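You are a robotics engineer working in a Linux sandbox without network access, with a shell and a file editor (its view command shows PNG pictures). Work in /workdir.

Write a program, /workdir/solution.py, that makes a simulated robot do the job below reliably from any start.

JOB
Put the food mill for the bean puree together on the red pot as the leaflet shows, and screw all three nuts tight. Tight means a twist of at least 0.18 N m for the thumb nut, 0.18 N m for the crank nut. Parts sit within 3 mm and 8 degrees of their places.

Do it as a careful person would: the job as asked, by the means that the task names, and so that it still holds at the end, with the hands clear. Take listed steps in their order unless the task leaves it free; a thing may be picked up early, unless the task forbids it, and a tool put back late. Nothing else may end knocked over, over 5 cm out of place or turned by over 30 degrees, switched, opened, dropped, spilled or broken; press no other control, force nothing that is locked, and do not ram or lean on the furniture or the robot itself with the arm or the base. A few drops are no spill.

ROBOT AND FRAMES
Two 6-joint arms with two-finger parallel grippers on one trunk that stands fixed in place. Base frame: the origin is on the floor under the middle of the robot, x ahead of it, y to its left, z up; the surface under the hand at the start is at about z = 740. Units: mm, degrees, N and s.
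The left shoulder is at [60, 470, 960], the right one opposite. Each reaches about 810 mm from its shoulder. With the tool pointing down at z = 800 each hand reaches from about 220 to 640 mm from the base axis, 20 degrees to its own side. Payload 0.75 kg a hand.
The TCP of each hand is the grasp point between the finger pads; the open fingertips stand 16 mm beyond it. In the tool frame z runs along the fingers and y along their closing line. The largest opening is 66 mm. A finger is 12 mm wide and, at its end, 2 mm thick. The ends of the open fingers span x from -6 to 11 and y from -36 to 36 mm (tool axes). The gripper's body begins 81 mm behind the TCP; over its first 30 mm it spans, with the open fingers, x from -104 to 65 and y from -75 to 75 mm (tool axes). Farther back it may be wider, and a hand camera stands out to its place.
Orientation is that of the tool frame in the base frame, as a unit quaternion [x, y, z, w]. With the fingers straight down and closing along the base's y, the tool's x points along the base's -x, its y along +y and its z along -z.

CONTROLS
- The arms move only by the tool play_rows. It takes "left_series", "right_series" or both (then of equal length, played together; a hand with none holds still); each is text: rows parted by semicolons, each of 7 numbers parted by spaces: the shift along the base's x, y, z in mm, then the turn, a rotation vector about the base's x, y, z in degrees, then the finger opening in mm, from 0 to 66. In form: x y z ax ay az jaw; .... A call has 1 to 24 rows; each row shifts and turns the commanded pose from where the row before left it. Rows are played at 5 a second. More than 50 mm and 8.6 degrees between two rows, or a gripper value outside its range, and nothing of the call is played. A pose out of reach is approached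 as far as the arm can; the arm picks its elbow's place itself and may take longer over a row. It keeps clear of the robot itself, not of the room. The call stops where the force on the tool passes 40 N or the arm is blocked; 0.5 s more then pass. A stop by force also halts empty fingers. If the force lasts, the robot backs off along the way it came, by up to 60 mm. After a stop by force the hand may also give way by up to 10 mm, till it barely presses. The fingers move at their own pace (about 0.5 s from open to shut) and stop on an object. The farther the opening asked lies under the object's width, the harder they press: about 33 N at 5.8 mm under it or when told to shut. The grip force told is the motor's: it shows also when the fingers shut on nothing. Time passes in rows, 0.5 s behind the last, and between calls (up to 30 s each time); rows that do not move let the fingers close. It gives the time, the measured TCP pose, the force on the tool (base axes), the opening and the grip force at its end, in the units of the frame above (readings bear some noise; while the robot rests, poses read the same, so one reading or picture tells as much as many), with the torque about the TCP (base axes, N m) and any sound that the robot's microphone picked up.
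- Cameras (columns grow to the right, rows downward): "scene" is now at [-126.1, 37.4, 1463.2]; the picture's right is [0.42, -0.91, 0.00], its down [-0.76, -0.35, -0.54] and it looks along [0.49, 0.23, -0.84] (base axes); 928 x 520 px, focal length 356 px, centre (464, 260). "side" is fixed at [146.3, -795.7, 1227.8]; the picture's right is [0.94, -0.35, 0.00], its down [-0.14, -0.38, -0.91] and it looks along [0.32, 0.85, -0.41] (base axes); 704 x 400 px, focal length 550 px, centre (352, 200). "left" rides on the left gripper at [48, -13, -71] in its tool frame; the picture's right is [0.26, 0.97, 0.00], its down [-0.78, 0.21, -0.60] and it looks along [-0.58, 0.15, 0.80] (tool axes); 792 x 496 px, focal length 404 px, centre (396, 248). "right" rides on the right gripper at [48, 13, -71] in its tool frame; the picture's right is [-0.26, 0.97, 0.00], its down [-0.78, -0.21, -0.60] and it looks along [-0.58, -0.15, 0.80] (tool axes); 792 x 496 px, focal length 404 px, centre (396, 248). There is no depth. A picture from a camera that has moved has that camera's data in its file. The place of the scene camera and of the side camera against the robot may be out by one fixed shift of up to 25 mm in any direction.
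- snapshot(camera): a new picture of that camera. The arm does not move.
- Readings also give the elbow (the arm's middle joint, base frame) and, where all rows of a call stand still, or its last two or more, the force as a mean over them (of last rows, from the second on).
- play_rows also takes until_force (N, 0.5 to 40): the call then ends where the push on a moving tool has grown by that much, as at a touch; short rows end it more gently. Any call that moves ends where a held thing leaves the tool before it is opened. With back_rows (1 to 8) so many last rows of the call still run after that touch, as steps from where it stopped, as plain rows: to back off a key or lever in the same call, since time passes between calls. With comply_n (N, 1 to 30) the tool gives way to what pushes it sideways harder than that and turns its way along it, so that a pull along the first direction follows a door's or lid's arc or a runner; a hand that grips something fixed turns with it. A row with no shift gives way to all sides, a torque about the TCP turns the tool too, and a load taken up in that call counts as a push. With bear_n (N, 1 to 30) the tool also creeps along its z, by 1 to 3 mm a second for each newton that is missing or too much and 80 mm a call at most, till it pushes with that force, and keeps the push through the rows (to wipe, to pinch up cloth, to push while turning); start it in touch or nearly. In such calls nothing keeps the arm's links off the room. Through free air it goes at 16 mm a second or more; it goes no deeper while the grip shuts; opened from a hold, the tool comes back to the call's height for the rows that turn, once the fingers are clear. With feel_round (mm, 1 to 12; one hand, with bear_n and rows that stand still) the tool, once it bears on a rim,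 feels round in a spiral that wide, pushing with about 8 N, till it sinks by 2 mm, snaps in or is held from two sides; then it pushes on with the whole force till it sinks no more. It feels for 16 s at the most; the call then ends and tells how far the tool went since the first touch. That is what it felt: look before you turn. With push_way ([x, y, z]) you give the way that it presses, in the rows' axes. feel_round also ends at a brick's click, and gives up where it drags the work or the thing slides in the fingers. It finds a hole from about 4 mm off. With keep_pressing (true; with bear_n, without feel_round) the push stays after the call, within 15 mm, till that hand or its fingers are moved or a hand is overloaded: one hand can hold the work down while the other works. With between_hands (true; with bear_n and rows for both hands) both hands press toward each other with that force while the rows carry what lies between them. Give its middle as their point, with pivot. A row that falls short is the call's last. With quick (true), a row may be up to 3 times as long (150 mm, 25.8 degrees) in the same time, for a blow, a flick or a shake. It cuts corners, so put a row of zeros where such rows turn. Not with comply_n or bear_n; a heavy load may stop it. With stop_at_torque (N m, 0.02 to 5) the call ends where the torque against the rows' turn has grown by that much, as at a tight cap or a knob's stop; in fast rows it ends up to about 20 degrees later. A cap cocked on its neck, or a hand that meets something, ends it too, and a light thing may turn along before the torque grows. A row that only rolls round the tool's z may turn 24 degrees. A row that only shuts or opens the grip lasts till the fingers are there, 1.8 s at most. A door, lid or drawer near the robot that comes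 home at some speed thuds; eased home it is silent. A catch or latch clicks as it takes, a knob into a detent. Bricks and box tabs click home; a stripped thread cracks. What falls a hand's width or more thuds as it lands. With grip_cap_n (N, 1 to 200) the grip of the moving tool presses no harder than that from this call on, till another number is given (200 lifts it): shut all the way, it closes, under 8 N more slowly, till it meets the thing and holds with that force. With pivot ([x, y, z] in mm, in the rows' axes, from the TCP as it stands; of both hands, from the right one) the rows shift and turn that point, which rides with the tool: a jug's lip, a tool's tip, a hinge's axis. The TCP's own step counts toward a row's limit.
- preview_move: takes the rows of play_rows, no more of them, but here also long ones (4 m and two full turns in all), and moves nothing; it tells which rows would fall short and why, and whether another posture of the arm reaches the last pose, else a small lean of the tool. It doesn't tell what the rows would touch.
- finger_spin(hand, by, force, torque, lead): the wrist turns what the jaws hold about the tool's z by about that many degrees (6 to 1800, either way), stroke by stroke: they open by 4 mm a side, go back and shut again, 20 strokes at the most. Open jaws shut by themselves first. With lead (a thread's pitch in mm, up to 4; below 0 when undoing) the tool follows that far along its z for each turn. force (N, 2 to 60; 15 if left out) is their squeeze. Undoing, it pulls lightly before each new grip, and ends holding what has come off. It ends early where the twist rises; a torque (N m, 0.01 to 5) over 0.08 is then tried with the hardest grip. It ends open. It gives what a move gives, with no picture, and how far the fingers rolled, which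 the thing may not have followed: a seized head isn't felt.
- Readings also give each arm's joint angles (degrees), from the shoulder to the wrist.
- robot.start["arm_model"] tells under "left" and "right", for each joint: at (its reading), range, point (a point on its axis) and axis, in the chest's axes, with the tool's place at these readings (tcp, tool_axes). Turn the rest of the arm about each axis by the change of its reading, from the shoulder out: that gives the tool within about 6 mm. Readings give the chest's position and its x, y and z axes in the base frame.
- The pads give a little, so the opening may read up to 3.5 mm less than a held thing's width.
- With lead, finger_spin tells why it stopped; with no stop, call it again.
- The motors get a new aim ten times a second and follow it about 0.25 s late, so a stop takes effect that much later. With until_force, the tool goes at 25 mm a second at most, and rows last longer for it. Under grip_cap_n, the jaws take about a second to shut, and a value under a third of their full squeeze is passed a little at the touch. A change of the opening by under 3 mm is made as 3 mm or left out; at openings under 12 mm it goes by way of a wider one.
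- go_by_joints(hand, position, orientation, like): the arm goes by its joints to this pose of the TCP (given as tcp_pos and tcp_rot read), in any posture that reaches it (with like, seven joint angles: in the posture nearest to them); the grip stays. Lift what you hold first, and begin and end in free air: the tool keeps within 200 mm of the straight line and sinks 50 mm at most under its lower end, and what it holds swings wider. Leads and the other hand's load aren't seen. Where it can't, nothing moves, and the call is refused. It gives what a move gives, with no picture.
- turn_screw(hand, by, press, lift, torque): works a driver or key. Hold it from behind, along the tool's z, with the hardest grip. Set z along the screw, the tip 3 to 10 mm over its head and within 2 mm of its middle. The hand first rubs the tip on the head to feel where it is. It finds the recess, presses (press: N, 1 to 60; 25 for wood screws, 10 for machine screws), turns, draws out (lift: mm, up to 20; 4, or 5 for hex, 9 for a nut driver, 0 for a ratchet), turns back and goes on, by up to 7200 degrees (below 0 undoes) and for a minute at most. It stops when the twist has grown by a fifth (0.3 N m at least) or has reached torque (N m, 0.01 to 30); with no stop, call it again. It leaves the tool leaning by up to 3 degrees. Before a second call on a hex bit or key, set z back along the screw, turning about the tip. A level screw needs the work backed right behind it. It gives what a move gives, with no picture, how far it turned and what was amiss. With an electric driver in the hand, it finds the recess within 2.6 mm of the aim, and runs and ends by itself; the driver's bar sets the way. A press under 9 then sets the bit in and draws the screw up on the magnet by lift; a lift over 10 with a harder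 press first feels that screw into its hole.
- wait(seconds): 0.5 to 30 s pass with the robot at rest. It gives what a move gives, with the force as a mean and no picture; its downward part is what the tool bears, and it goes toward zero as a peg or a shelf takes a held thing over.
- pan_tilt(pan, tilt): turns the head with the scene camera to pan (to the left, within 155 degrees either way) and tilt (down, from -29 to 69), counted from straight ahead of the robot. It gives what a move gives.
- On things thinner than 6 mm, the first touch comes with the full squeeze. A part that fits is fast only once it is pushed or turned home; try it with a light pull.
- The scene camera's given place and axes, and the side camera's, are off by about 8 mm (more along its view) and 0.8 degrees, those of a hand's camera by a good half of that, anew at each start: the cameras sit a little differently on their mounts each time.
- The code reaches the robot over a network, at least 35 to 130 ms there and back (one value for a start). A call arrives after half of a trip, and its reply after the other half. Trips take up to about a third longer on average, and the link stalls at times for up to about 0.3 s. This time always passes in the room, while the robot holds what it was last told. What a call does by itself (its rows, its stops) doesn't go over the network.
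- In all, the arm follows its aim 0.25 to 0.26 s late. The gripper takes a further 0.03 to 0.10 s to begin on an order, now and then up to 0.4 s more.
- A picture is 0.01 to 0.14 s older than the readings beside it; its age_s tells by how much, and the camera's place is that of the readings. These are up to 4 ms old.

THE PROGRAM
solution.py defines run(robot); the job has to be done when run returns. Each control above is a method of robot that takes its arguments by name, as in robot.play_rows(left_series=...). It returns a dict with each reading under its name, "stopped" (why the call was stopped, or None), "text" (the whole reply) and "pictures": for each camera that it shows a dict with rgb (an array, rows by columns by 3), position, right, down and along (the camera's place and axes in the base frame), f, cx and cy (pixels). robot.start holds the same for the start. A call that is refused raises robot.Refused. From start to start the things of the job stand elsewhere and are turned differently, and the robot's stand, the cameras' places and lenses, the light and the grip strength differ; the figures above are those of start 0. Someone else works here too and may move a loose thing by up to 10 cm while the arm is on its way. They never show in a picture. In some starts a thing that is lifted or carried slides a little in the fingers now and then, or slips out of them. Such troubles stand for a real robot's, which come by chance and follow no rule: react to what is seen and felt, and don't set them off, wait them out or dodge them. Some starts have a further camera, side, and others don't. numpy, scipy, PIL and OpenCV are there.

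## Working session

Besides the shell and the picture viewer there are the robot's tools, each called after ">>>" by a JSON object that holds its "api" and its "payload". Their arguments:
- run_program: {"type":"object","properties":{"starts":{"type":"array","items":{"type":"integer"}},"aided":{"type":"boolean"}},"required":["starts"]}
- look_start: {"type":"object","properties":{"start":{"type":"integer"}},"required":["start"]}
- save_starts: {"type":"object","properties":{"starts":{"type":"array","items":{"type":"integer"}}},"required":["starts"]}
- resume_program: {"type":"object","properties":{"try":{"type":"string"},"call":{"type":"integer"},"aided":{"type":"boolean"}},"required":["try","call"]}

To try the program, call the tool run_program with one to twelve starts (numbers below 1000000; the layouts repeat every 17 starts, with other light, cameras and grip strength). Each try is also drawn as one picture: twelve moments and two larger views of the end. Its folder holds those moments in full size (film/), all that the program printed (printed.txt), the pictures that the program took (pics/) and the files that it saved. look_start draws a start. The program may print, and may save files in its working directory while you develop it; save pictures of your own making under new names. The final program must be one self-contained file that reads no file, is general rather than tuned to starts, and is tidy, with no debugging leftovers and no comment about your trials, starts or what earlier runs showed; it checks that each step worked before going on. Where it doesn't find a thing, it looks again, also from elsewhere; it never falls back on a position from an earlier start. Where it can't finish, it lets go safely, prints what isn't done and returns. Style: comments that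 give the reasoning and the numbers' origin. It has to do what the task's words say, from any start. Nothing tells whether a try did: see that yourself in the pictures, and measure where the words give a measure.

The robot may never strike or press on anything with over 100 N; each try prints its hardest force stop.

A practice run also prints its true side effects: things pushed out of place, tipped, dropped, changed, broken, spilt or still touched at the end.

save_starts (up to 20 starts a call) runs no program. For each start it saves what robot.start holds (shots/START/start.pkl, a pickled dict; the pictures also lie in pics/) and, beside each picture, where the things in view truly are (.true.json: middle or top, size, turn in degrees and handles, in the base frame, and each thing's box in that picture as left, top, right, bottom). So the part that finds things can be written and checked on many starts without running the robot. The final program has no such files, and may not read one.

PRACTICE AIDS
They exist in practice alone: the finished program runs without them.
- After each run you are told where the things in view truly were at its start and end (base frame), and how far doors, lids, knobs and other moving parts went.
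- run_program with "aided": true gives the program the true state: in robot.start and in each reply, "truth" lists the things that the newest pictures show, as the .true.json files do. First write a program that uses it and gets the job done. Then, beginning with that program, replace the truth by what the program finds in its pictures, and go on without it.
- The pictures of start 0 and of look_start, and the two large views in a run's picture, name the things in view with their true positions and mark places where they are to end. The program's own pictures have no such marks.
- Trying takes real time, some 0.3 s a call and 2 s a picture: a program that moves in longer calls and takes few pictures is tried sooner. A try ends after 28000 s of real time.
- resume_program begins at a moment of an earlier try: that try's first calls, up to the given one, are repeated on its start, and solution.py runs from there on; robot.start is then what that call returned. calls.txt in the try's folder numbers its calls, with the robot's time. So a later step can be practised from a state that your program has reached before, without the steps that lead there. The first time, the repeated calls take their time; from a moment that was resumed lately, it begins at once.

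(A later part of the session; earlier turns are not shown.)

```bash
cd /workdir; cat src/d_vision.py src/e_world.py
```

```text
# ----------------------------------------------------------------------------------------
# Pictures, and fitting a model's edges to them.
# ----------------------------------------------------------------------------------------

class View:
    """One picture with what was read when it was taken."""

    def __init__(self, camera, picture, joints=None):
        self.camera, self.joints = camera, joints
        self.rgb = np.asarray(picture['rgb'])
        self.f = float(picture['f'])
        self.centre = np.array([picture['cx'], picture['cy']], float) - 0.5
        self.given = np.eye(4)
        u, _, vt = np.linalg.svd(np.array([picture['right'], picture['down'], picture['along']]).T)
        self.given[:3, :3], self.given[:3, 3] = u @ vt, picture['position']
        self.blocked = np.zeros(self.rgb.shape[:2], np.uint8)
        self.find_slopes()

    def find_slopes(self):
        # On a log scale an edge is about as strong in shadow as in sunlight.
        soft = cv2.GaussianBlur(self.rgb.astype(np.float32), (0, 0), 0.9)
        level = np.log(soft + 0.35 * soft.mean() + 10)
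        self.slopes = [cv2.Scharr(level, -1, 1, 0) / 32, cv2.Scharr(level, -1, 0, 1) / 32]

    def reduced(self, scale):
        """A copy with `scale` times as many pixels each way."""
        view = copy.copy(self)
        view.rgb, view.blocked = (cv2.resize(layer, None, fx=scale, fy=scale,
                                             interpolation=cv2.INTER_AREA)
                                  for layer in (self.rgb, self.blocked))
        view.f, view.centre = self.f * scale, (self.centre + 0.5) * scale - 0.5
        view.find_slopes()
        return view

    def project(self, points):
        return points[..., :2] / np.maximum(points[..., 2:], 1.) * self.f + self.centre

    def block(self, points, margin):
        """Mark the convex hull of these points (camera frame) as covered."""
        hull = cv2.convexHull(np.clip(self.project(points), -2e4, 2e4).astype(np.int32))
        cv2.fillConvexPoly(self.blocked, hull, 1)
        cv2.polylines(self.blocked, [hull], True, 1, 2 * margin + 1)

    def is_open(self, pixels):
        """Which of the pixels lie in the picture and aren't covered."""
        height, width = self.blocked.shape
        u, v = np.rint(pixels[..., 0]).astype(int), np.rint(pixels[..., 1]).astype(int)
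        inside = (u >= 2) & (v >= 2) & (u < width - 2) & (v < height - 2)
        return inside & (self.blocked[v * inside, u * inside] == 0)

    def edge_strength(self, pixels, normals):
        """The colour slope across the lines with these normals; 0 for edges that run otherwise."""
        grid = pixels.astype(np.float32)
        dx, dy = (cv2.remap(s, grid, None, cv2.INTER_LINEAR) for s in self.slopes)
        nx, ny = normals[:, 0, None, None], normals[:, 1, None, None]
        across, along = ((dx * nx + dy * ny) ** 2).sum(2), ((dy * nx - dx * ny) ** 2).sum(2)
        return np.sqrt(across) * (across / (across + along + 1e-9)) ** 3


class Outline:
    """The edge points of a shape at pose T (camera frame) that the picture can show."""

    def __init__(self, view, shape, T, others=()):
        eye = inv(T)[:3, 3]
        points, tangents = shape.edges(eye)
        seen = carried(T, points)
        keep = (seen[:, 2] > 25) & ~shape.hides(points, eye)
        self.possible = int(keep.sum())
        for other, T_other in others:
            back = inv(T_other)
            keep &= ~other.hides(carried(back, seen), back[:3, 3])
        pixels = view.project(seen)
        run = view.project(seen + 0.01 * tangents @ T[:3, :3].T) - pixels
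        length = np.linalg.norm(run, axis=1)
        # An edge that points at the camera shrinks to a dot and tells nothing.
        keep &= view.is_open(pixels) & (length > 0.002 * view.f / np.maximum(seen[:, 2], 1))
        self.keep = keep
        self.points, self.pixels, seen = points[keep], pixels[keep], seen[keep]
        self.normals = run[keep, ::-1] * (1, -1) / length[keep, None]
        # How far each point moves along its normal for a change of T.
        push = np.c_[self.normals, -(self.normals * seen[:, :2]).sum(1) / seen[:, 2]]
        push = (push * view.f / seen[:, 2:]) @ T[:3, :3]
        self.gain = np.c_[push, np.cross(self.points, push) * RAD]

    def __len__(self):
        return len(self.points)

    def profiles(self, view, reach, step):
        """Edge strength along each normal, from -reach to reach pixels."""
        offsets = np.arange(-reach, reach + step / 2, step)
        pixels = self.pixels[:, None] + offsets[:, None] * self.normals[:, None]
        return offsets, view.edge_strength(pixels, self.normals) * view.is_open(pixels)


FAINT_EDGE = 0.03       # log-colour slope per pixel: above the wood's grain and the sensor's


def nearest_edges(view, outline, reach):
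    """For each outline point: the offset of the best edge close by, and a weight from 0 to 1."""
    offsets, strength = outline.profiles(view, reach + 0.5, 0.5)
    left, mid, right = strength[:, :-2], strength[:, 1:-1], strength[:, 2:]
    worth = (mid >= left) * (mid > right) * mid ** 2 / (mid ** 2 + FAINT_EDGE ** 2)
    best = np.argmax(worth * np.sqrt(mid) * np.exp(-2 * (offsets[1:-1] / reach) ** 2), axis=1)
    a, b, c, weight = (x[np.arange(len(best)), best] for x in (left, mid, right, worth))
    fraction = np.clip((a - c) / np.minimum(2 * (a - 2 * b + c), -1e-9), -0.5, 0.5)
    return offsets[1:-1][best] + 0.5 * fraction, weight


def best_change(view, outline, mean, spread):
    """The change of pose that lays the outline on most edges, by annealed sampling from the
    prior (mean, spread). It looks at all points at once, so single wrong edges don't catch it."""
    rng = np.random.default_rng(0)
    gain = outline.gain @ spread
    wobble = np.linalg.norm(gain, axis=1)
    reach = int(np.clip(3 * wobble.max() + 3, 4, 90))
    _, strength = outline.profiles(view, reach, 0.5)
    peaks = strength >= cv2.dilate(strength, np.ones((1, 5), np.uint8))
    worth = (peaks * strength ** 2 / (strength ** 2 + FAINT_EDGE ** 2)).astype(np.float32)
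    base, rows = outline.gain @ mean + reach, np.arange(len(outline))
    draws = rng.standard_normal((1200, 6))
    width = max(float(np.median(wobble)) / 2.5, 1.)
    while True:
        lobe = np.exp(-0.5 * (np.arange(-int(6 * width), int(6 * width) + 1) / (2 * width)) ** 2)
        padded = np.pad(worth, ((0, 0), (len(lobe) // 2,) * 2))
        reward = np.max([w * padded[:, i:i + worth.shape[1]] for i, w in enumerate(lobe)], axis=0)
        for _ in range(2):
            where = np.clip(np.rint(2 * (base + draws @ gain.T)), 0, 4 * reach).astype(int)
            # The prior only breaks ties: three sigma cost what 4 % of the outline bring.
            score = reward[rows, where].mean(1) - 0.004 * (draws ** 2).sum(1)
            elite = draws[np.argsort(-score)[:60]]
            step = (elite[rng.integers(60, size=1140)] - elite[rng.integers(60, size=1140)])
            draws = np.vstack([elite, elite[rng.integers(60, size=1140)]
                               + step * rng.uniform(0.1, 0.8, (1140, 1))])
        if width <= 0.7:
            return mean + spread @ elite[0]
        width = max(width / 1.6, 0.7)


def best_yaw(view, shape, T, others, within):
    """T, turned about the part's axis so that most of the outline lies on edges. This is for
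    parts that are round but for a few small features."""
    def support(yaw):
        outline = Outline(view, shape, T @ upright((0, 0, 0), yaw), others)
        if len(outline) < 12:
            return 0.
        offset, weight = nearest_edges(view, outline, 3.)
        # A point that the picture can't show counts as much as one that is hardly borne out.
        return np.sum(weight * np.exp(-0.5 * (offset / 1.5) ** 2) - 0.25)

    # Another yaw has to win by more than a few chance hits.
    yaws = np.r_[0, np.arange(-within, within, 1 + within / 90)]
    return T @ upright((0, 0, 0), max(yaws, key=lambda yaw: support(yaw) + 3 * (yaw == 0)))


class Fit:
    """A shape fitted to a picture. Near the pose T (camera frame), the edges ask for
    root @ change = wish, each row with unit variance. `support` is the share of the
    outline that lies on an edge, `shown` the share that the picture can show at all."""

    def __init__(self, view, shape, guess, covariance, others=()):
        self.camera, self.joints, self.given = view.camera, view.joints, view.given
        self.T, self.support, self.shown = guess, 0., 0.
        spread = np.linalg.cholesky(covariance + 1e-8 * np.eye(6))
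        firmness = np.linalg.inv(spread @ spread.T)
        outline = Outline(view, shape, guess, others)
        if len(outline) < 12:
            return
        self.T = nudged(guess, best_change(view, outline, np.zeros(6), spread))
        for reach in (4., 3., 2.5, 2.):
            outline = Outline(view, shape, self.T, others)
            if len(outline) < 12:
                return
            offset, weight = nearest_edges(view, outline, reach)
            back, change = change_between(self.T, guess), np.zeros(6)
            # Neighbouring points share the model's errors: they count as 40 at 0.6 px each.
            scale = min(1., 40 / len(outline)) / 0.6 ** 2
            for _ in range(5):
                miss = offset - outline.gain @ change
                trust = scale * weight / (1 + (miss / (0.35 * reach)) ** 2) ** 2
                normal = outline.gain.T @ (trust[:, None] * outline.gain)
                pull = outline.gain.T @ (trust * offset)
                change = np.linalg.solve(normal + firmness, pull + firmness @ back)
            self.T = nudged(self.T, change)
        self.root = np.linalg.cholesky(normal + 1e-7 * np.eye(6)).T
        self.wish = np.linalg.solve(self.root.T, pull - normal @ change)
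        self.support = float(np.mean(weight * np.exp(-0.5 * (miss / 1.2) ** 2)))
        self.shown = len(outline) / outline.possible


def fit_twice(view, shape, guess, covariance, others=()):
    """A far guess has another outline than the true pose, so a second go may do better."""
    first = Fit(view, shape, guess, covariance, others)
    if first.support > .85:
        return first
    return max(first, Fit(view, shape, first.T, covariance, others), key=lambda fit: fit.support)


# ----------------------------------------------------------------------------------------
# Where things are and how the robot is really built: one least-squares problem over all fits.
# ----------------------------------------------------------------------------------------

class Chain:
    """The joints of one arm: waist, shoulder, elbow, forearm roll, wrist pitch, wrist roll.
    With all at zero the arm points straight up. Lengths come from the robot's arm_model."""

    def __init__(self, start, hand):
        model = start['arm_model'][hand]
        used = [i for i, (low, high) in enumerate(model['range']) if high > low]
        points = np.array(model['point'], float)[used]
        self.limits = np.array(model['range'], float)[used]
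        self.shoulder = points[1] + np.rint(start['chest position'])
        self.sense = float(np.sign(model['axis'][0][2]))       # the left arm is a mirror image
        self.upper, self.fore = norm(points[2] - points[1]), norm(points[4] - points[2])
        self.hand = norm(model['tcp'] - points[4])
        # The elbow stands to the front of the upper arm's line by this angle.
        self.crook = np.arccos((points[2] - points[1])[2] / self.upper) / RAD
        forward = heading(self.sense * model['at'][0]) @ (points[2] - points[1])
        self.crook = np.sign(forward) * self.crook - model['at'][1]

    def frames(self, q):
        """The pose of each joint's link, and last that of the tool."""
        s, T, out = self.sense, pose(self.shoulder), []
        elbow = self.upper * np.array([np.sin(self.crook * RAD), 0, np.cos(self.crook * RAD)])
        for place, turn in (((0, 0, 0), (0, 0, s * q[0])), ((0, 0, 0), (0, q[1], 0)),
                            (elbow, (0, q[2], 0)), ((0, 0, self.fore), (0, 0, s * q[3])),
                            ((0, 0, 0), (0, q[4], 0)), ((0, 0, self.hand), (0, 0, s * q[5]))):
            T = T @ pose(place, turn)
            out.append(T)
        return out

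    def tool(self, q):
        return self.frames(q)[-1]

    def axes(self, q):
        """Direction of each joint's axis, and a point on it."""
        F = self.frames(q)
        return (np.array([f[:3, 1] if i in (1, 2, 4) else self.sense * f[:3, 2]
                          for i, f in enumerate(F)]), np.array([f[:3, 3] for f in F]))

    def stretch(self, T):
        """Distance from the shoulder to the wrist when the tool is at T."""
        return norm(T[:3, 3] - self.hand * T[:3, 2] - self.shoulder)

    def joints(self, T):
        """The joint angles (elbow up, wrist bent down) for tool pose T, or for the nearest."""
        wrist = T[:3, 3] - self.hand * T[:3, 2] - self.shoulder
        a, b, waist = self.upper, self.fore, bearing(wrist)
        bend = np.arccos(np.clip((wrist @ wrist - a * a - b * b) / (2 * a * b), -1, 1))
        rise = np.arctan2(norm(wrist[:2]), wrist[2]) - np.arctan2(b * np.sin(bend),
                                                                  a + b * np.cos(bend))
        M = (inv(upright((0, 0, 0), waist) @ pose(turn=(0, (rise + bend) / RAD, 0))) @ T)
        return np.array([self.sense * waist, rise / RAD - self.crook, bend / RAD + self.crook,
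                         self.sense * bearing(M[:2, 2]), np.arccos(np.clip(M[2, 2], -1, 1)) / RAD,
                         self.sense * bearing((-M[2, 0], M[2, 1]))])

    def levers(self, q):
        """How far elbow, wrist and TCP stand out beyond the joint before them, in metres."""
        F = self.frames(q)
        return np.diff([F[0][:3, 0] @ F[i][:3, 3] for i in (1, 2, 4, 5)]) / 1000

    def weight(self, q):
        """Gravity's torque on shoulder, elbow and wrist pitch, each about 1 at full stretch."""
        upper, fore, hand = self.levers(q)
        return np.array([0, 1.8 * upper + 1.3 * fore + 0.4 * hand, 2.8 * fore + 0.8 * hand, 0,
                         5 * hand, 0])


class Thing:
    """A part on the table, on other parts or in a hand, with the fits since it last moved."""

    def __init__(self, part, hand=None, rise=None):
        """`rise` is the height of its underside above the table, if that is known."""
        self.part, self.hand, self.rise = part, hand, rise
        self.shape = part and part.shape
        self.T = self.prior = self.firmness = self.fits = None
        # Its covariance if the robot's unknowns were known, and how it follows them.
        self.covariance = self.follows = None

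    @property
    def place(self):
        return self.T[:3, 3].copy()


class World:
    """The unknowns are the table's height, each camera's place on its mount, each arm's joint
    zeros, sag and stand, and the pose of every Thing."""

    MOUNT, ZERO, SAG, STAND = slice(0, 6), slice(6, 12), slice(12, 18), slice(18, 24)
    # Priors, from the errors that the robot's description gives for cameras and readings.
    ARM_SIGMA = ([3, 3, 6, .5, .5, .5] + [1, 1, 1, 2, 2, 2.5] + [1e-3, .2, .2, 1e-3, .2, 1e-3]
                 + [2, 2, 1, .15, .15, 1e-3])
    HEAD_SIGMA = [15, 15, 15, .8, .8, .8] + [1e-3] * 18
    JITTER = np.array([.15, .15, .15, .04, .04, .04])          # of one picture's camera pose

    def __init__(self, start):
        self.chains = {hand: Chain(start, hand) for hand in ('left', 'right')}
        self.mounts = {}
        for hand in self.chains:
            tool = from_quaternion(start[hand + '_tcp_pos'], start[hand + '_tcp_rot'])
            self.mounts[hand] = inv(tool) @ View(hand, start['pictures'][hand]).given
        self.first = {'left': 1, 'right': 25, 'scene': 49}
        sigma = np.array([4.] + 2 * self.ARM_SIGMA + self.HEAD_SIGMA)
        self.values, self.covariance = np.zeros(len(sigma)), np.diag(sigma ** 2)
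        # The normal equations of the priors and of the forgotten fits.
        self.firmness, self.pull = np.diag(sigma ** -2), np.zeros(len(sigma))
        self.things = []

    @property
    def table(self):
        return 740. + self.values[0]

    def errors(self, camera):
        return self.values[self.first[camera]:self.first[camera] + 24]

    def true_joints(self, hand, q):
        errors = self.errors(hand)
        return q + errors[self.ZERO] + errors[self.SAG] * self.chains[hand].weight(q)

    def stand(self, hand):
        base = pose(self.chains[hand].shoulder)
        return nudged(base, self.errors(hand)[self.STAND]) @ inv(base)

    def tool(self, hand, q):
        """Where the tool truly is when the joints read q."""
        return self.stand(hand) @ self.chains[hand].tool(self.true_joints(hand, q))

    def joints_for(self, hand, T):
        """What the joints read when the tool truly is at T."""
        true = self.chains[hand].joints(inv(self.stand(hand)) @ T)
        return 2 * true - self.true_joints(hand, true)

    def mount(self, hand):
        return nudged(self.mounts[hand], self.errors(hand)[self.MOUNT])

    def eye(self, view):
        """Where the camera truly was."""
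        if view.joints is None:
            return nudged(view.given, self.errors('scene')[self.MOUNT])
        return self.tool(view.camera, view.joints) @ self.mount(view.camera)

    def seen_from(self, view, thing):
        """The thing's pose in the camera's frame."""
        return inv(self.mount(view.camera) if thing.hand else self.eye(view)) @ thing.T

    def assume(self, thing, T, sigma):
        """Start afresh with the thing at T in the base frame; `sigma` tells how sure that is
        along the part's own axes. In a hand, both go by the tool's axes, and the part pivots
        between the pads."""
        if thing in self.things:
            self.forget(thing)
        if thing.rise is not None:
            T = shifted(T, UP * (self.table + thing.rise - T[2, 3]))
        spread = np.diag(np.array(sigma, float))
        if thing.hand:
            R, lever = T[:3, :3].T, T[:3, 3] - PAD
            spread = np.block([[R, R @ np.cross(np.eye(3), lever).T * RAD], [0 * R, R]]) @ spread
        thing.T, thing.prior, thing.fits = T, T, []
        thing.firmness = np.linalg.inv(spread @ spread.T)
        self.things.append(thing)
        self.condense(thing)
        return thing

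    def suppose(self, thing, T, sigma):
        """The same for a trial, which is not kept."""
        self.things.remove(self.assume(thing, T, sigma))
        return thing

    def forget(self, thing):
        """Keep just what the thing's fits tell about the robot."""
        H, g, _ = self.condense(thing)
        self.firmness, self.pull = self.firmness + H, self.pull + g + H @ self.values
        self.things.remove(thing)

    def sensitivity(self, view, thing):
        """The thing's pose in the camera's frame, and how it changes with the robot's unknowns
        and with the camera's own jitter."""
        T = self.seen_from(view, thing)

        def about(axes, points):                # the camera turns: the thing goes the other way
            return np.c_[np.cross(axes, points) * RAD, -axes].T

        def frame_moves(F):
            slide = np.r_[-F[:3, :3], np.zeros((3, 3))]
            return np.c_[slide, about(F[:3, :3].T, F[:3, 3])]

        whole = np.zeros((6, len(self.values)))
        J = whole[:, self.first[view.camera]:]
        J[:, self.MOUNT] = frame_moves(inv(T))
        if view.joints is not None and not thing.hand:
            chain = self.chains[view.camera]
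            axes, points = chain.axes(self.true_joints(view.camera, view.joints))
            local = inv(thing.T) @ self.stand(view.camera)
            J[:, self.ZERO] = about(axes @ local[:3, :3].T, carried(local, points))
            J[:, self.SAG] = J[:, self.ZERO] * chain.weight(view.joints)
            J[:, self.STAND] = frame_moves(local @ pose(chain.shoulder))
        return T, whole, J[:, self.MOUNT] * self.JITTER * (0.5 if thing.hand else 1)

    def expect(self, view, thing):
        """The pose in which the picture should show the thing, and its covariance."""
        T, J, jitter = self.sensitivity(view, thing)
        J = J + thing.follows
        return T, J @ self.covariance @ J.T + thing.covariance + jitter @ jitter.T

    def condense(self, thing, fresh=None):
        """The normal equations that the thing gives for the robot's unknowns once its own are
        eliminated, and its own step. A fit that disagrees with the others counts less."""
        n = len(self.values)
        H, g, firm = np.zeros((n + 6, n + 6)), np.zeros(n + 6), thing.firmness.copy()
        if thing.rise is not None:
            pair, tie, firm[2, 2] = [0, n + 2], np.array([1, -1]) * firm[2, 2], 0
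            H[np.ix_(pair, pair)] += np.array([tie, -tie])
            g[pair] += tie * (thing.T[2, 3] - self.table - thing.rise)
        H[n:, n:] += firm
        g[n:] += firm @ change_between(thing.T, thing.prior)
        for fit in thing.fits:
            T, J, jitter = self.sensitivity(fit, thing)
            noise = fit.root @ jitter
            white = np.linalg.inv(np.linalg.cholesky(np.eye(6) + noise @ noise.T))
            miss = white @ (fit.wish - fit.root @ change_between(fit.T, T))
            J = white @ fit.root @ np.c_[J, np.eye(6)]
            weight = 1. if fit is fresh else 1 / (1 + miss @ miss / 25)
            H, g = H + weight * J.T @ J, g + weight * J.T @ miss
        thing.covariance = np.linalg.inv(H[n:, n:])
        thing.follows = -thing.covariance @ H[n:, :n]
        step = thing.covariance @ g[n:]
        return H[:n, :n] + H[:n, n:] @ thing.follows, g[:n] - H[:n, n:] @ step, step

    def learn(self, thing, fit):
        """Take in one more fit, by two Gauss-Newton steps."""
        thing.fits.append(fit)
        for fresh in (fit, None):
            Hs, gs, steps = zip(*(self.condense(other, fresh) for other in self.things))
            self.covariance = np.linalg.inv(self.firmness + sum(Hs))
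            change = self.covariance @ (self.pull - self.firmness @ self.values + sum(gs))
            self.values += change
            for other, step in zip(self.things, steps):
                other.T = nudged(other.T, step + other.follows @ change)
```

```bash
cd /workdir; cat src/f_arm.py src/g_find.py
```

```text
# ----------------------------------------------------------------------------------------
# Moving an arm whose joints are soft and have friction.
# ----------------------------------------------------------------------------------------

class Trouble(Exception):
    """A step didn't work; the text says what was seen or felt."""


class Arm:
    """A joint rests anywhere within a dead band round its aim, and that band sags with the
    load. So each aim leads the wanted angle by the sag and by half the band, and the rest is
    corrected from the readings. Only changes of the aim are sent, never the aim itself."""

    # Degrees, from the difference between commanded and read angles.
    SAG = np.array([0, -1.55, -.75, 0, 0, 0])
    BAND, BAND_PER_LOAD = np.array([.2, .05, .45, .12, .12, .25]), np.array([0, .93, 0, 0, 0, 0])
    # Turning a big joint back by less than this is less exact than making up for it elsewhere.
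    LEAST_RETURN = np.array([.25, .25, .5, .04, .04, .1])
    # What errors cost: 1 mm sideways as much as 2.5 mm of height, 2 degrees of lean, 0.5 of yaw.
    COST = np.array([1, 1, .4, .5, .5, 2])
    OPEN = 66.

    def __init__(self, robot, world, hand):
        self.robot, self.world, self.hand, self.chain = robot, world, hand, world.chains[hand]
        self.jaw, self.other = self.OPEN, None
        self.take_over(robot.start)

    def read(self, reply):
        T = from_quaternion(reply[self.hand + '_tcp_pos'], reply[self.hand + '_tcp_rot'])
        self.q, self.width = self.chain.joints(T), reply[self.hand + '_gripper_width']
        self.twist = -float(T[:3, 2] @ reply[self.hand + '_ft_torque'])     # what the hand exerts
        return reply

    def take_over(self, reply):
        """After a call in which the robot chose the aim, assume it is the read pose."""
        self.read(reply)
        self.way = np.zeros(6)
        self.aim = self.q + self.lead(self.q, self.way)
        return reply

    @property
    def tool(self):
        return self.world.tool(self.hand, self.q)

    def band(self, q):
        return self.BAND + self.BAND_PER_LOAD * np.abs(self.chain.weight(q))

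    def lead(self, q, way):
        return self.SAG * self.chain.weight(q) + way * self.band(q)

    def play(self, steps, **options):
        rows = ['%.3f %.3f %.3f %.4f %.4f %.4f %.1f' % (*step, self.jaw) for step in steps]
        for first in range(0, len(rows), 24):
            series = {self.hand + '_series': ';'.join(rows[first:first + 24])}
            reply = self.read(self.robot.play_rows(**series, **options))
            self.other.read(reply)              # it may have been pushed, or have sagged
            if reply['stopped']:
                self.take_over(reply)
                if 'stop_at_torque' in options:
                    break
                raise Trouble('the %s arm was stopped: %s' % (self.hand, reply['stopped']))
        return reply

    def send(self, aims, rest):
        """Go through the aims, in rows no longer than the robot takes."""
        steps, poses = [], [self.chain.tool(aim) for aim in [self.aim, *aims]]
        for A, B in zip(poses, poses[1:]):
            step = np.r_[(B - A)[:3, 3], rotvec((B @ inv(A))[:3, :3])]
            count = int(np.ceil(max(norm(step[:3]) / 48, norm(step[3:]) / 8.4, 1e-6)))
            steps += [step / count] * count
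        self.aim = aims[-1]
        self.play(steps + [np.zeros(6)] * rest)

    def follow(self, path, rest, touching=False):
        """Run through the joint angles in `path`, a row each, then stand for `rest` rows.
        Unless the tool may be touching something, the lag is then taken to be the dead band."""
        start, way = self.q, self.way.copy()
        moved, before, aims = np.zeros(6, bool), self.q, []
        for q in np.clip(path, *(self.chain.limits + (1, -1)).T):
            moving = np.abs(q - before) > 1e-4
            way[moving], moved = np.sign(q - before)[moving], moved | moving
            if before is start:                 # take up the slack before anything moves
                aims.append(np.where(moving, start + self.lead(start, way), self.aim))
            aims.append(np.where(moved, q + self.lead(q, way), self.aim))
            before = q
        self.way = way
        self.send(aims, rest)
        if not touching:
            self.aim = np.where(moved, self.q + self.lead(self.q, way), self.aim)

    def relax(self, sink=0.):
        """Aim at the middle of each dead band, or `sink` mm under it. With no pull on them, the
        joints don't creep when the wrist rolls or the fingers open."""
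        q, self.way = self.chain.joints(shifted(self.chain.tool(self.q), -sink * UP)), np.zeros(6)
        self.send([q + self.lead(q, self.way)], 0)

    def swing(self, T, speed=40., rest=3):
        """A long move, with all joints turning evenly: so it neither cuts through the arm's own
        stand nor straightens the wrist or rolls it past its stop. Where the tool would dip on
        the way, it is raised. `speed` is the most mm in a row."""
        start, goal = self.q, self.world.joints_for(self.hand, T)
        poses = [self.chain.tool(q) for q in np.linspace(start, goal, 9)]
        steps = np.array([change_between(A, B) for A, B in zip(poses, poses[1:])])
        length, angle = (np.linalg.norm(part, axis=1).sum() for part in np.hsplit(steps, 2))
        count = int(np.ceil(max(length / speed, angle / min(8., speed / 4)))) + 2
        # The first and last two rows are shorter, so that a held part isn't jerked.
        pace, path = np.minimum(np.minimum(np.arange(count), np.arange(count)[::-1]) + 1, 3), []
        for share in np.cumsum(pace) / pace.sum():
            q = start + share * (goal - start)
            tool = self.chain.tool(q)
            dip = (poses[0] + share * (poses[-1] - poses[0]) - tool)[2, 3]
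            path.append(self.chain.joints(shifted(tool, UP * dip)) if dip > .5 else q)
        self.follow(path, rest)

    def toward(self, T, point):
        """Joint angles that bring `point` (tool frame) to its place under T and spare the
        joints tiny returns."""
        goal = self.world.joints_for(self.hand, T)
        step = goal - self.q
        axes, points = self.chain.axes(goal)
        tip = carried(self.chain.tool(goal), point)
        J = self.COST[:, None] * np.c_[np.cross(axes, tip - points) * RAD, axes].T
        hold, wanted = np.zeros(6, bool), J @ step
        for _ in range(3):
            hold |= np.abs(step) < np.where(step * self.way > 0, 0.03, self.LEAST_RETURN)
            A = J * ~hold
            start = (goal - self.q) * ~hold
            step = start + np.linalg.solve(A.T @ A + 0.05 * np.eye(6), A.T @ (wanted - A @ start))
        return self.q + step

    def glide(self, T, point=(0, 0, 0), speed=6., rest=3, touching=False):
        """A short, straight move."""
        goal = self.toward(T, point)
        A, B = self.chain.tool(self.q), self.chain.tool(goal)
        change = change_between(A, B)
        count = int(np.ceil(max(norm(change[:3]), 3 * norm(change[3:]), 1e-6) / speed))
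        still = np.abs(goal - self.q) < 1e-6
        path = [np.where(still, self.q, self.chain.joints(blend(A, B, (i + 1) / count)))
                for i in range(count)]
        self.follow(path, rest, touching)

    def error(self, T, point=(0, 0, 0)):
        """How far `point` (base axes) and the tool's turn are from their places under T."""
        tool = self.tool
        return np.r_[carried(tool, point) - carried(T, point), rotvec((tool @ inv(T))[:3, :3])]

    def settle(self, T, point=(0, 0, 0), within=0.3, tries=6):
        """Correct until `point` is within so many mm sideways; height and lean count less."""
        for _ in range(tries):
            error = self.error(T, point)
            if (norm(error[:2]) < within and abs(error[2]) < 1 + 5 * within
                    and norm(error[3:5]) < 0.6 + within and abs(error[5]) < 0.05 + within):
                return True
            self.glide(T, point, speed=3.)
        return False

    def haul(self, T, within):
        """Bring the tool to T against a drag: aim beyond T by as much as it has lagged."""
        beyond, first = T, self.error(T)[:2]
        for _ in range(4):
            lag = self.error(T)[:2]
            if lag @ first <= within * norm(first):             # there, or past it
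                break
            beyond = shifted(beyond, -np.r_[np.clip(lag, -10, 10), 0])
            self.glide(beyond, speed=3., touching=True)
        self.relax()                            # let the pull go before the fingers do

    @property
    def rolled(self):
        """The last joint's angle about the tool's z, which is clockwise seen from above."""
        return self.chain.sense * self.q[5]

    def roll(self, to, rate=23.5, **options):
        """Turn the last joint alone, by `rate` degrees a row."""
        angle, axis = to - self.rolled, self.chain.tool(self.aim)[:3, 2]
        count = int(np.ceil(abs(angle) / rate + 1e-6))
        reply = self.play([np.r_[0, 0, 0, axis * angle / count]] * count, **options)
        self.aim[5], self.way[5] = self.q[5], 0
        return reply

    def grip(self, opening, force=200):
        """Set the fingers and tell the opening that they reach."""
        self.jaw = float(np.clip(opening, 0, self.OPEN))
        self.play([np.zeros(6)], grip_cap_n=force)
        return self.width

    def look(self):
        picture = self.robot.snapshot(camera=self.hand)['pictures'][self.hand]
        return View(self.hand, picture, self.q)


# ----------------------------------------------------------------------------------------
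# Finding parts whose place isn't known: by their edges and colours, and by the calm round them.
# ----------------------------------------------------------------------------------------

PLATFORM = (186., 836.)                         # front edge and top of the plate under the arms
WORK_AREA = np.array([(170., -620.), (760., 820.)])            # x and y of all that arms reach
LEAFLET_AREA = WORK_AREA + [(400, 0), (200, 0)]                # it stands behind the parts

# Points on each part's surface, by their colour. The parts are looked for in this order.
MARKS = {
    POT: {'red': circle(95.5, 50, 16), 'pale': np.r_[circle(45, 6), circle(88, 60)]},
    LEAFLET: {'pale': [(x, .61 * z - 93, z) for x in (-190, -60, 60, 190) for z in (15, 120, 240)]},
    BOWL: {'dark': [(x, y, 77) for x in (-138, -115, 115, 138) for y in (-7, 7)]},
    PADDLE: {'pale': circle(40, 14, 12), 'dark': circle(10.5, 29.5)},
    SIEVE: {'pale': np.r_[circle(48, 3.5), circle(28, 3.5), circle(11, 3.5)]},
    BAR: {'pale': [(x, 0, 10.2) for x in (-95, -70, -45, -20, 20, 45, 70, 95)]},
    CRANK: {'pale': [(x, y, 9) for x in (14, 28, 42) for y in (-5, 5)],
            'warm': [(KNOB, 0, 46.5)]},
    BUSH: {'pale': np.r_[circle(12.3, 24), circle(9.5, 41.2)]},
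    CRANK_NUT: {'red': circle(6, 22.2, 4)},
    THUMB_NUT: {'dark': circle(6, 19, 4)},      # last, since any dark hole looks much like one
}


@functools.lru_cache(maxsize=None)
def surroundings(part):
    """Points on the table, about 13 mm outside the part."""
    if part is LEAFLET:
        return np.array([(x, -106, 0) for x in np.linspace(-200, 200, 7)]
                        + [(x, .61 * z - 92, z) for x in (-228, 228) for z in range(0, 150, 25)])
    rings = part.bodies
    points = np.vstack([circle(r + 13, 0, 12) + (x, y, 0) for x, y, _, r, _ in rings])
    apart = np.hypot(points[:, :1] - rings[:, 0], points[:, 1:2] - rings[:, 1]) - rings[:, 3]
    points = points[apart.min(1) > 11]
    return points[::len(points) // 16 + 1]


def grid(low, high, step):
    """Points of the plane z = 0, as an array of rows by columns by 3."""
    x, y = (np.arange(low[i], high[i] + step / 4, step) for i in (0, 1))
    return np.stack(np.meshgrid(x, y, [0.], indexing='ij'), -1)[:, :, 0]


class Finder:
    """Maps of one picture, at about 2.5 mm a pixel, in which many poses are scored at once."""

    DIRECTIONS = 8

    def __init__(self, world, view):
        self.world, self.table, self.eye = world, world.table, world.eye(view)
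        self.view = view.reduced(min(1., (self.eye[2, 3] - self.table) / view.f / 2))
        dx, dy = self.view.slopes
        edges = []
        for normal in circle(1, 0, 2 * self.DIRECTIONS)[:self.DIRECTIONS]:
            across = ((dx * normal[0] + dy * normal[1]) ** 2).sum(2)
            along = ((dy * normal[0] - dx * normal[1]) ** 2).sum(2)
            square = across * (across / (across + along + 1e-9)) ** 6
            edges.append(cv2.GaussianBlur(square / (square + (1.5 * FAINT_EDGE) ** 2), (0, 0), 0.7))
        # Steel and plastic are neutral and wood is warm, though hardly so in the window's glare.
        # That glare also greys black parts, so dark means darker than what is round it.
        r, g, b = cv2.GaussianBlur(self.view.rgb.astype(np.float32), (0, 0), 0.6).transpose(2, 0, 1)
        self.warmth, self.rosiness = (r - b) / (r + b + 20), (r - g) / (r + g + 20)
        red, warm = ramp(self.rosiness - .45 * self.warmth, .06, .14), ramp(self.warmth, .07, .19)
        backdrop = cv2.morphologyEx(np.ascontiguousarray(r), cv2.MORPH_CLOSE, np.ones((25, 25)))
        dark, plain = ramp(r / (backdrop + 1), .8, .55), (1 - red) * (1 - warm)
        colours = {'red': red, 'warm': warm * (1 - red), 'dark': plain * dark,
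                   'pale': plain * ramp(r / np.median(r), .35, .6) * (1 - .6 * dark),
                   'calm': 1 - np.max(edges, axis=0)}
        self.layer = {name: self.DIRECTIONS + i for i, name in enumerate(colours)}
        self.maps = np.array(edges + list(colours.values()), np.float32)
        self.cover([(x, y, PLATFORM[1]) for x in (60, PLATFORM[0]) for y in (-560, 560)])

    def cover(self, points):
        """Nothing is to be found within the convex hull of these points."""
        points = carried(inv(self.eye), points)
        if points[:, 2].min() > 20:
            self.view.block(points, 0)
        blocked = self.view.blocked > 0
        blocked[[0, -1]] = blocked[:, [0, -1]] = True
        self.maps[:, blocked] = -1

    def explain(self, part, T):
        """The part is known to be at T: no other can be found in its pixels. Measuring it has
        also told more about the camera."""
        self.table, self.eye = self.world.table, self.world.eye(self.view)
        if part is LEAFLET:
            return self.cover(carried(T, part.shape.points))
        for x, y, _, radius, top in part.bodies:
            self.cover(carried(T, np.r_[circle(.9 * radius, 0, 12), circle(radius, top, 12)]
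                               + (x, y, 0)))

    def pixels(self, points, shifts):
        """Row and column of each point after each shift."""
        back = inv(self.eye)
        seen = (carried(back, points).T[:, None].astype(np.float32)
                + (back[:3, :3] @ shifts.T)[..., None].astype(np.float32))
        zoom = self.view.f / np.maximum(seen[2], 1)
        return tuple(np.clip(seen[i] * zoom + np.float32(self.view.centre[i] + .5), 0,
                             self.maps.shape[2 - i] - 1).astype(np.int32) for i in (1, 0))

    def mean(self, layers, points, shifts):
        """The maps' mean at the points, for each shift. Covered points weigh a third."""
        values = self.maps[(layers, *self.pixels(points, shifts))]
        covered = (values < 0).sum(1)
        return (values.sum(1) + covered) / (len(points) - covered * 2 / 3 + 1e-3)

    def table_top(self):
        """The outline of the wooden table within the work area."""
        places = grid(*WORK_AREA, 4.)
        where = self.pixels([self.table * UP], places.reshape(-1, 3))
        warmth, rosiness = self.warmth[where], self.rosiness[where]
        warmth *= rosiness > np.maximum(.35 * warmth, .03)      # wood has 0.5 of it, yellow 0.2
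        wood = (warmth > .6 * np.percentile(warmth, 80)).reshape(places.shape[:2]).astype(np.uint8)
        wood = cv2.morphologyEx(wood, cv2.MORPH_OPEN, np.ones((13, 13)))       # drops its legs
        return cv2.convexHull(places[wood > 0][:, :2].astype(np.float32))

    def likeness(self, part, T, shifts, colours):
        """How well the colours at these points of the part agree, after each shift."""
        eye, score = (inv(T) @ self.eye)[:3, 3], 1.
        for colour, points in colours.items():
            points = np.array(points, float)
            points = carried(T, points[~part.shape.hides(points, eye)])
            score = score * (.2 + .8 * self.mean(self.layer[colour], points, shifts))
        return score

    def scores(self, part, T, shifts, most_points):
        """How well the part's edges and colours agree at T, moved by each of the shifts."""
        eye, seen = (inv(T) @ self.eye)[:3, 3], inv(self.eye) @ T
        points, tangents = part.shape.edges(eye)
        keep = np.flatnonzero(~part.shape.hides(points, eye))
        keep = keep[::len(keep) // most_points + 1]
        run = (self.view.project(carried(seen, points[keep] + tangents[keep]))
               - self.view.project(carried(seen, points[keep])))
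        layers = np.rint(np.arctan2(-run[:, 0], run[:, 1]) / np.pi * self.DIRECTIONS).astype(int)
        return (self.mean(layers % self.DIRECTIONS, carried(T, points[keep]), shifts)
                * self.likeness(part, T, shifts, MARKS[part]))

    def search(self, part, area, allowed=None):
        """A few likely (score, pose) pairs for the part on the table, with its x and y within
        the area and near the `allowed` outline."""
        def best_of(place, step, shifts, roughly):
            yaws = np.arange(0, part.period or 1, step)
            if part is LEAFLET:                 # it faces the robot
                yaws = np.arange(-120, -60, 3)
            poses = [upright(place, yaw) for yaw in yaws]
            scores = np.array([self.scores(part, T, shifts, 40 if roughly else 400) for T in poses])
            turn, around = scores.argmax(0), {'calm': surroundings(part)}
            scores = scores.max(0)
            for k in np.unique(turn):
                scores[turn == k] *= self.likeness(part, poses[k], shifts[turn == k], around)
            i = np.argmax(scores)
            return float(scores[i]), shifted(poses[turn[i]], shifts[i])

        step, found = 5 if part is BAR else 12, []
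        tile = grid((-80, -80), (75, 75), 5.).reshape(-1, 3)
        for place in grid(area[0] + 80, area[1] + 79, 160.).reshape(-1, 3) + self.table * UP:
            shifts = tile[[np.all(p < area[1]) and (
                allowed is None or cv2.pointPolygonTest(allowed, tuple(p), True) > -25)
                for p in (place + tile)[:, :2]]]
            if len(shifts):
                found.append(best_of(place, step, shifts, True))
        near = grid((-4.5, -4.5), (4.5, 4.5), 1.5).reshape(-1, 3)
        return [best_of(T[:3, 3], step / 2, near, False)
                for _, T in sorted(found, key=lambda entry: -entry[0])[:3]]
```

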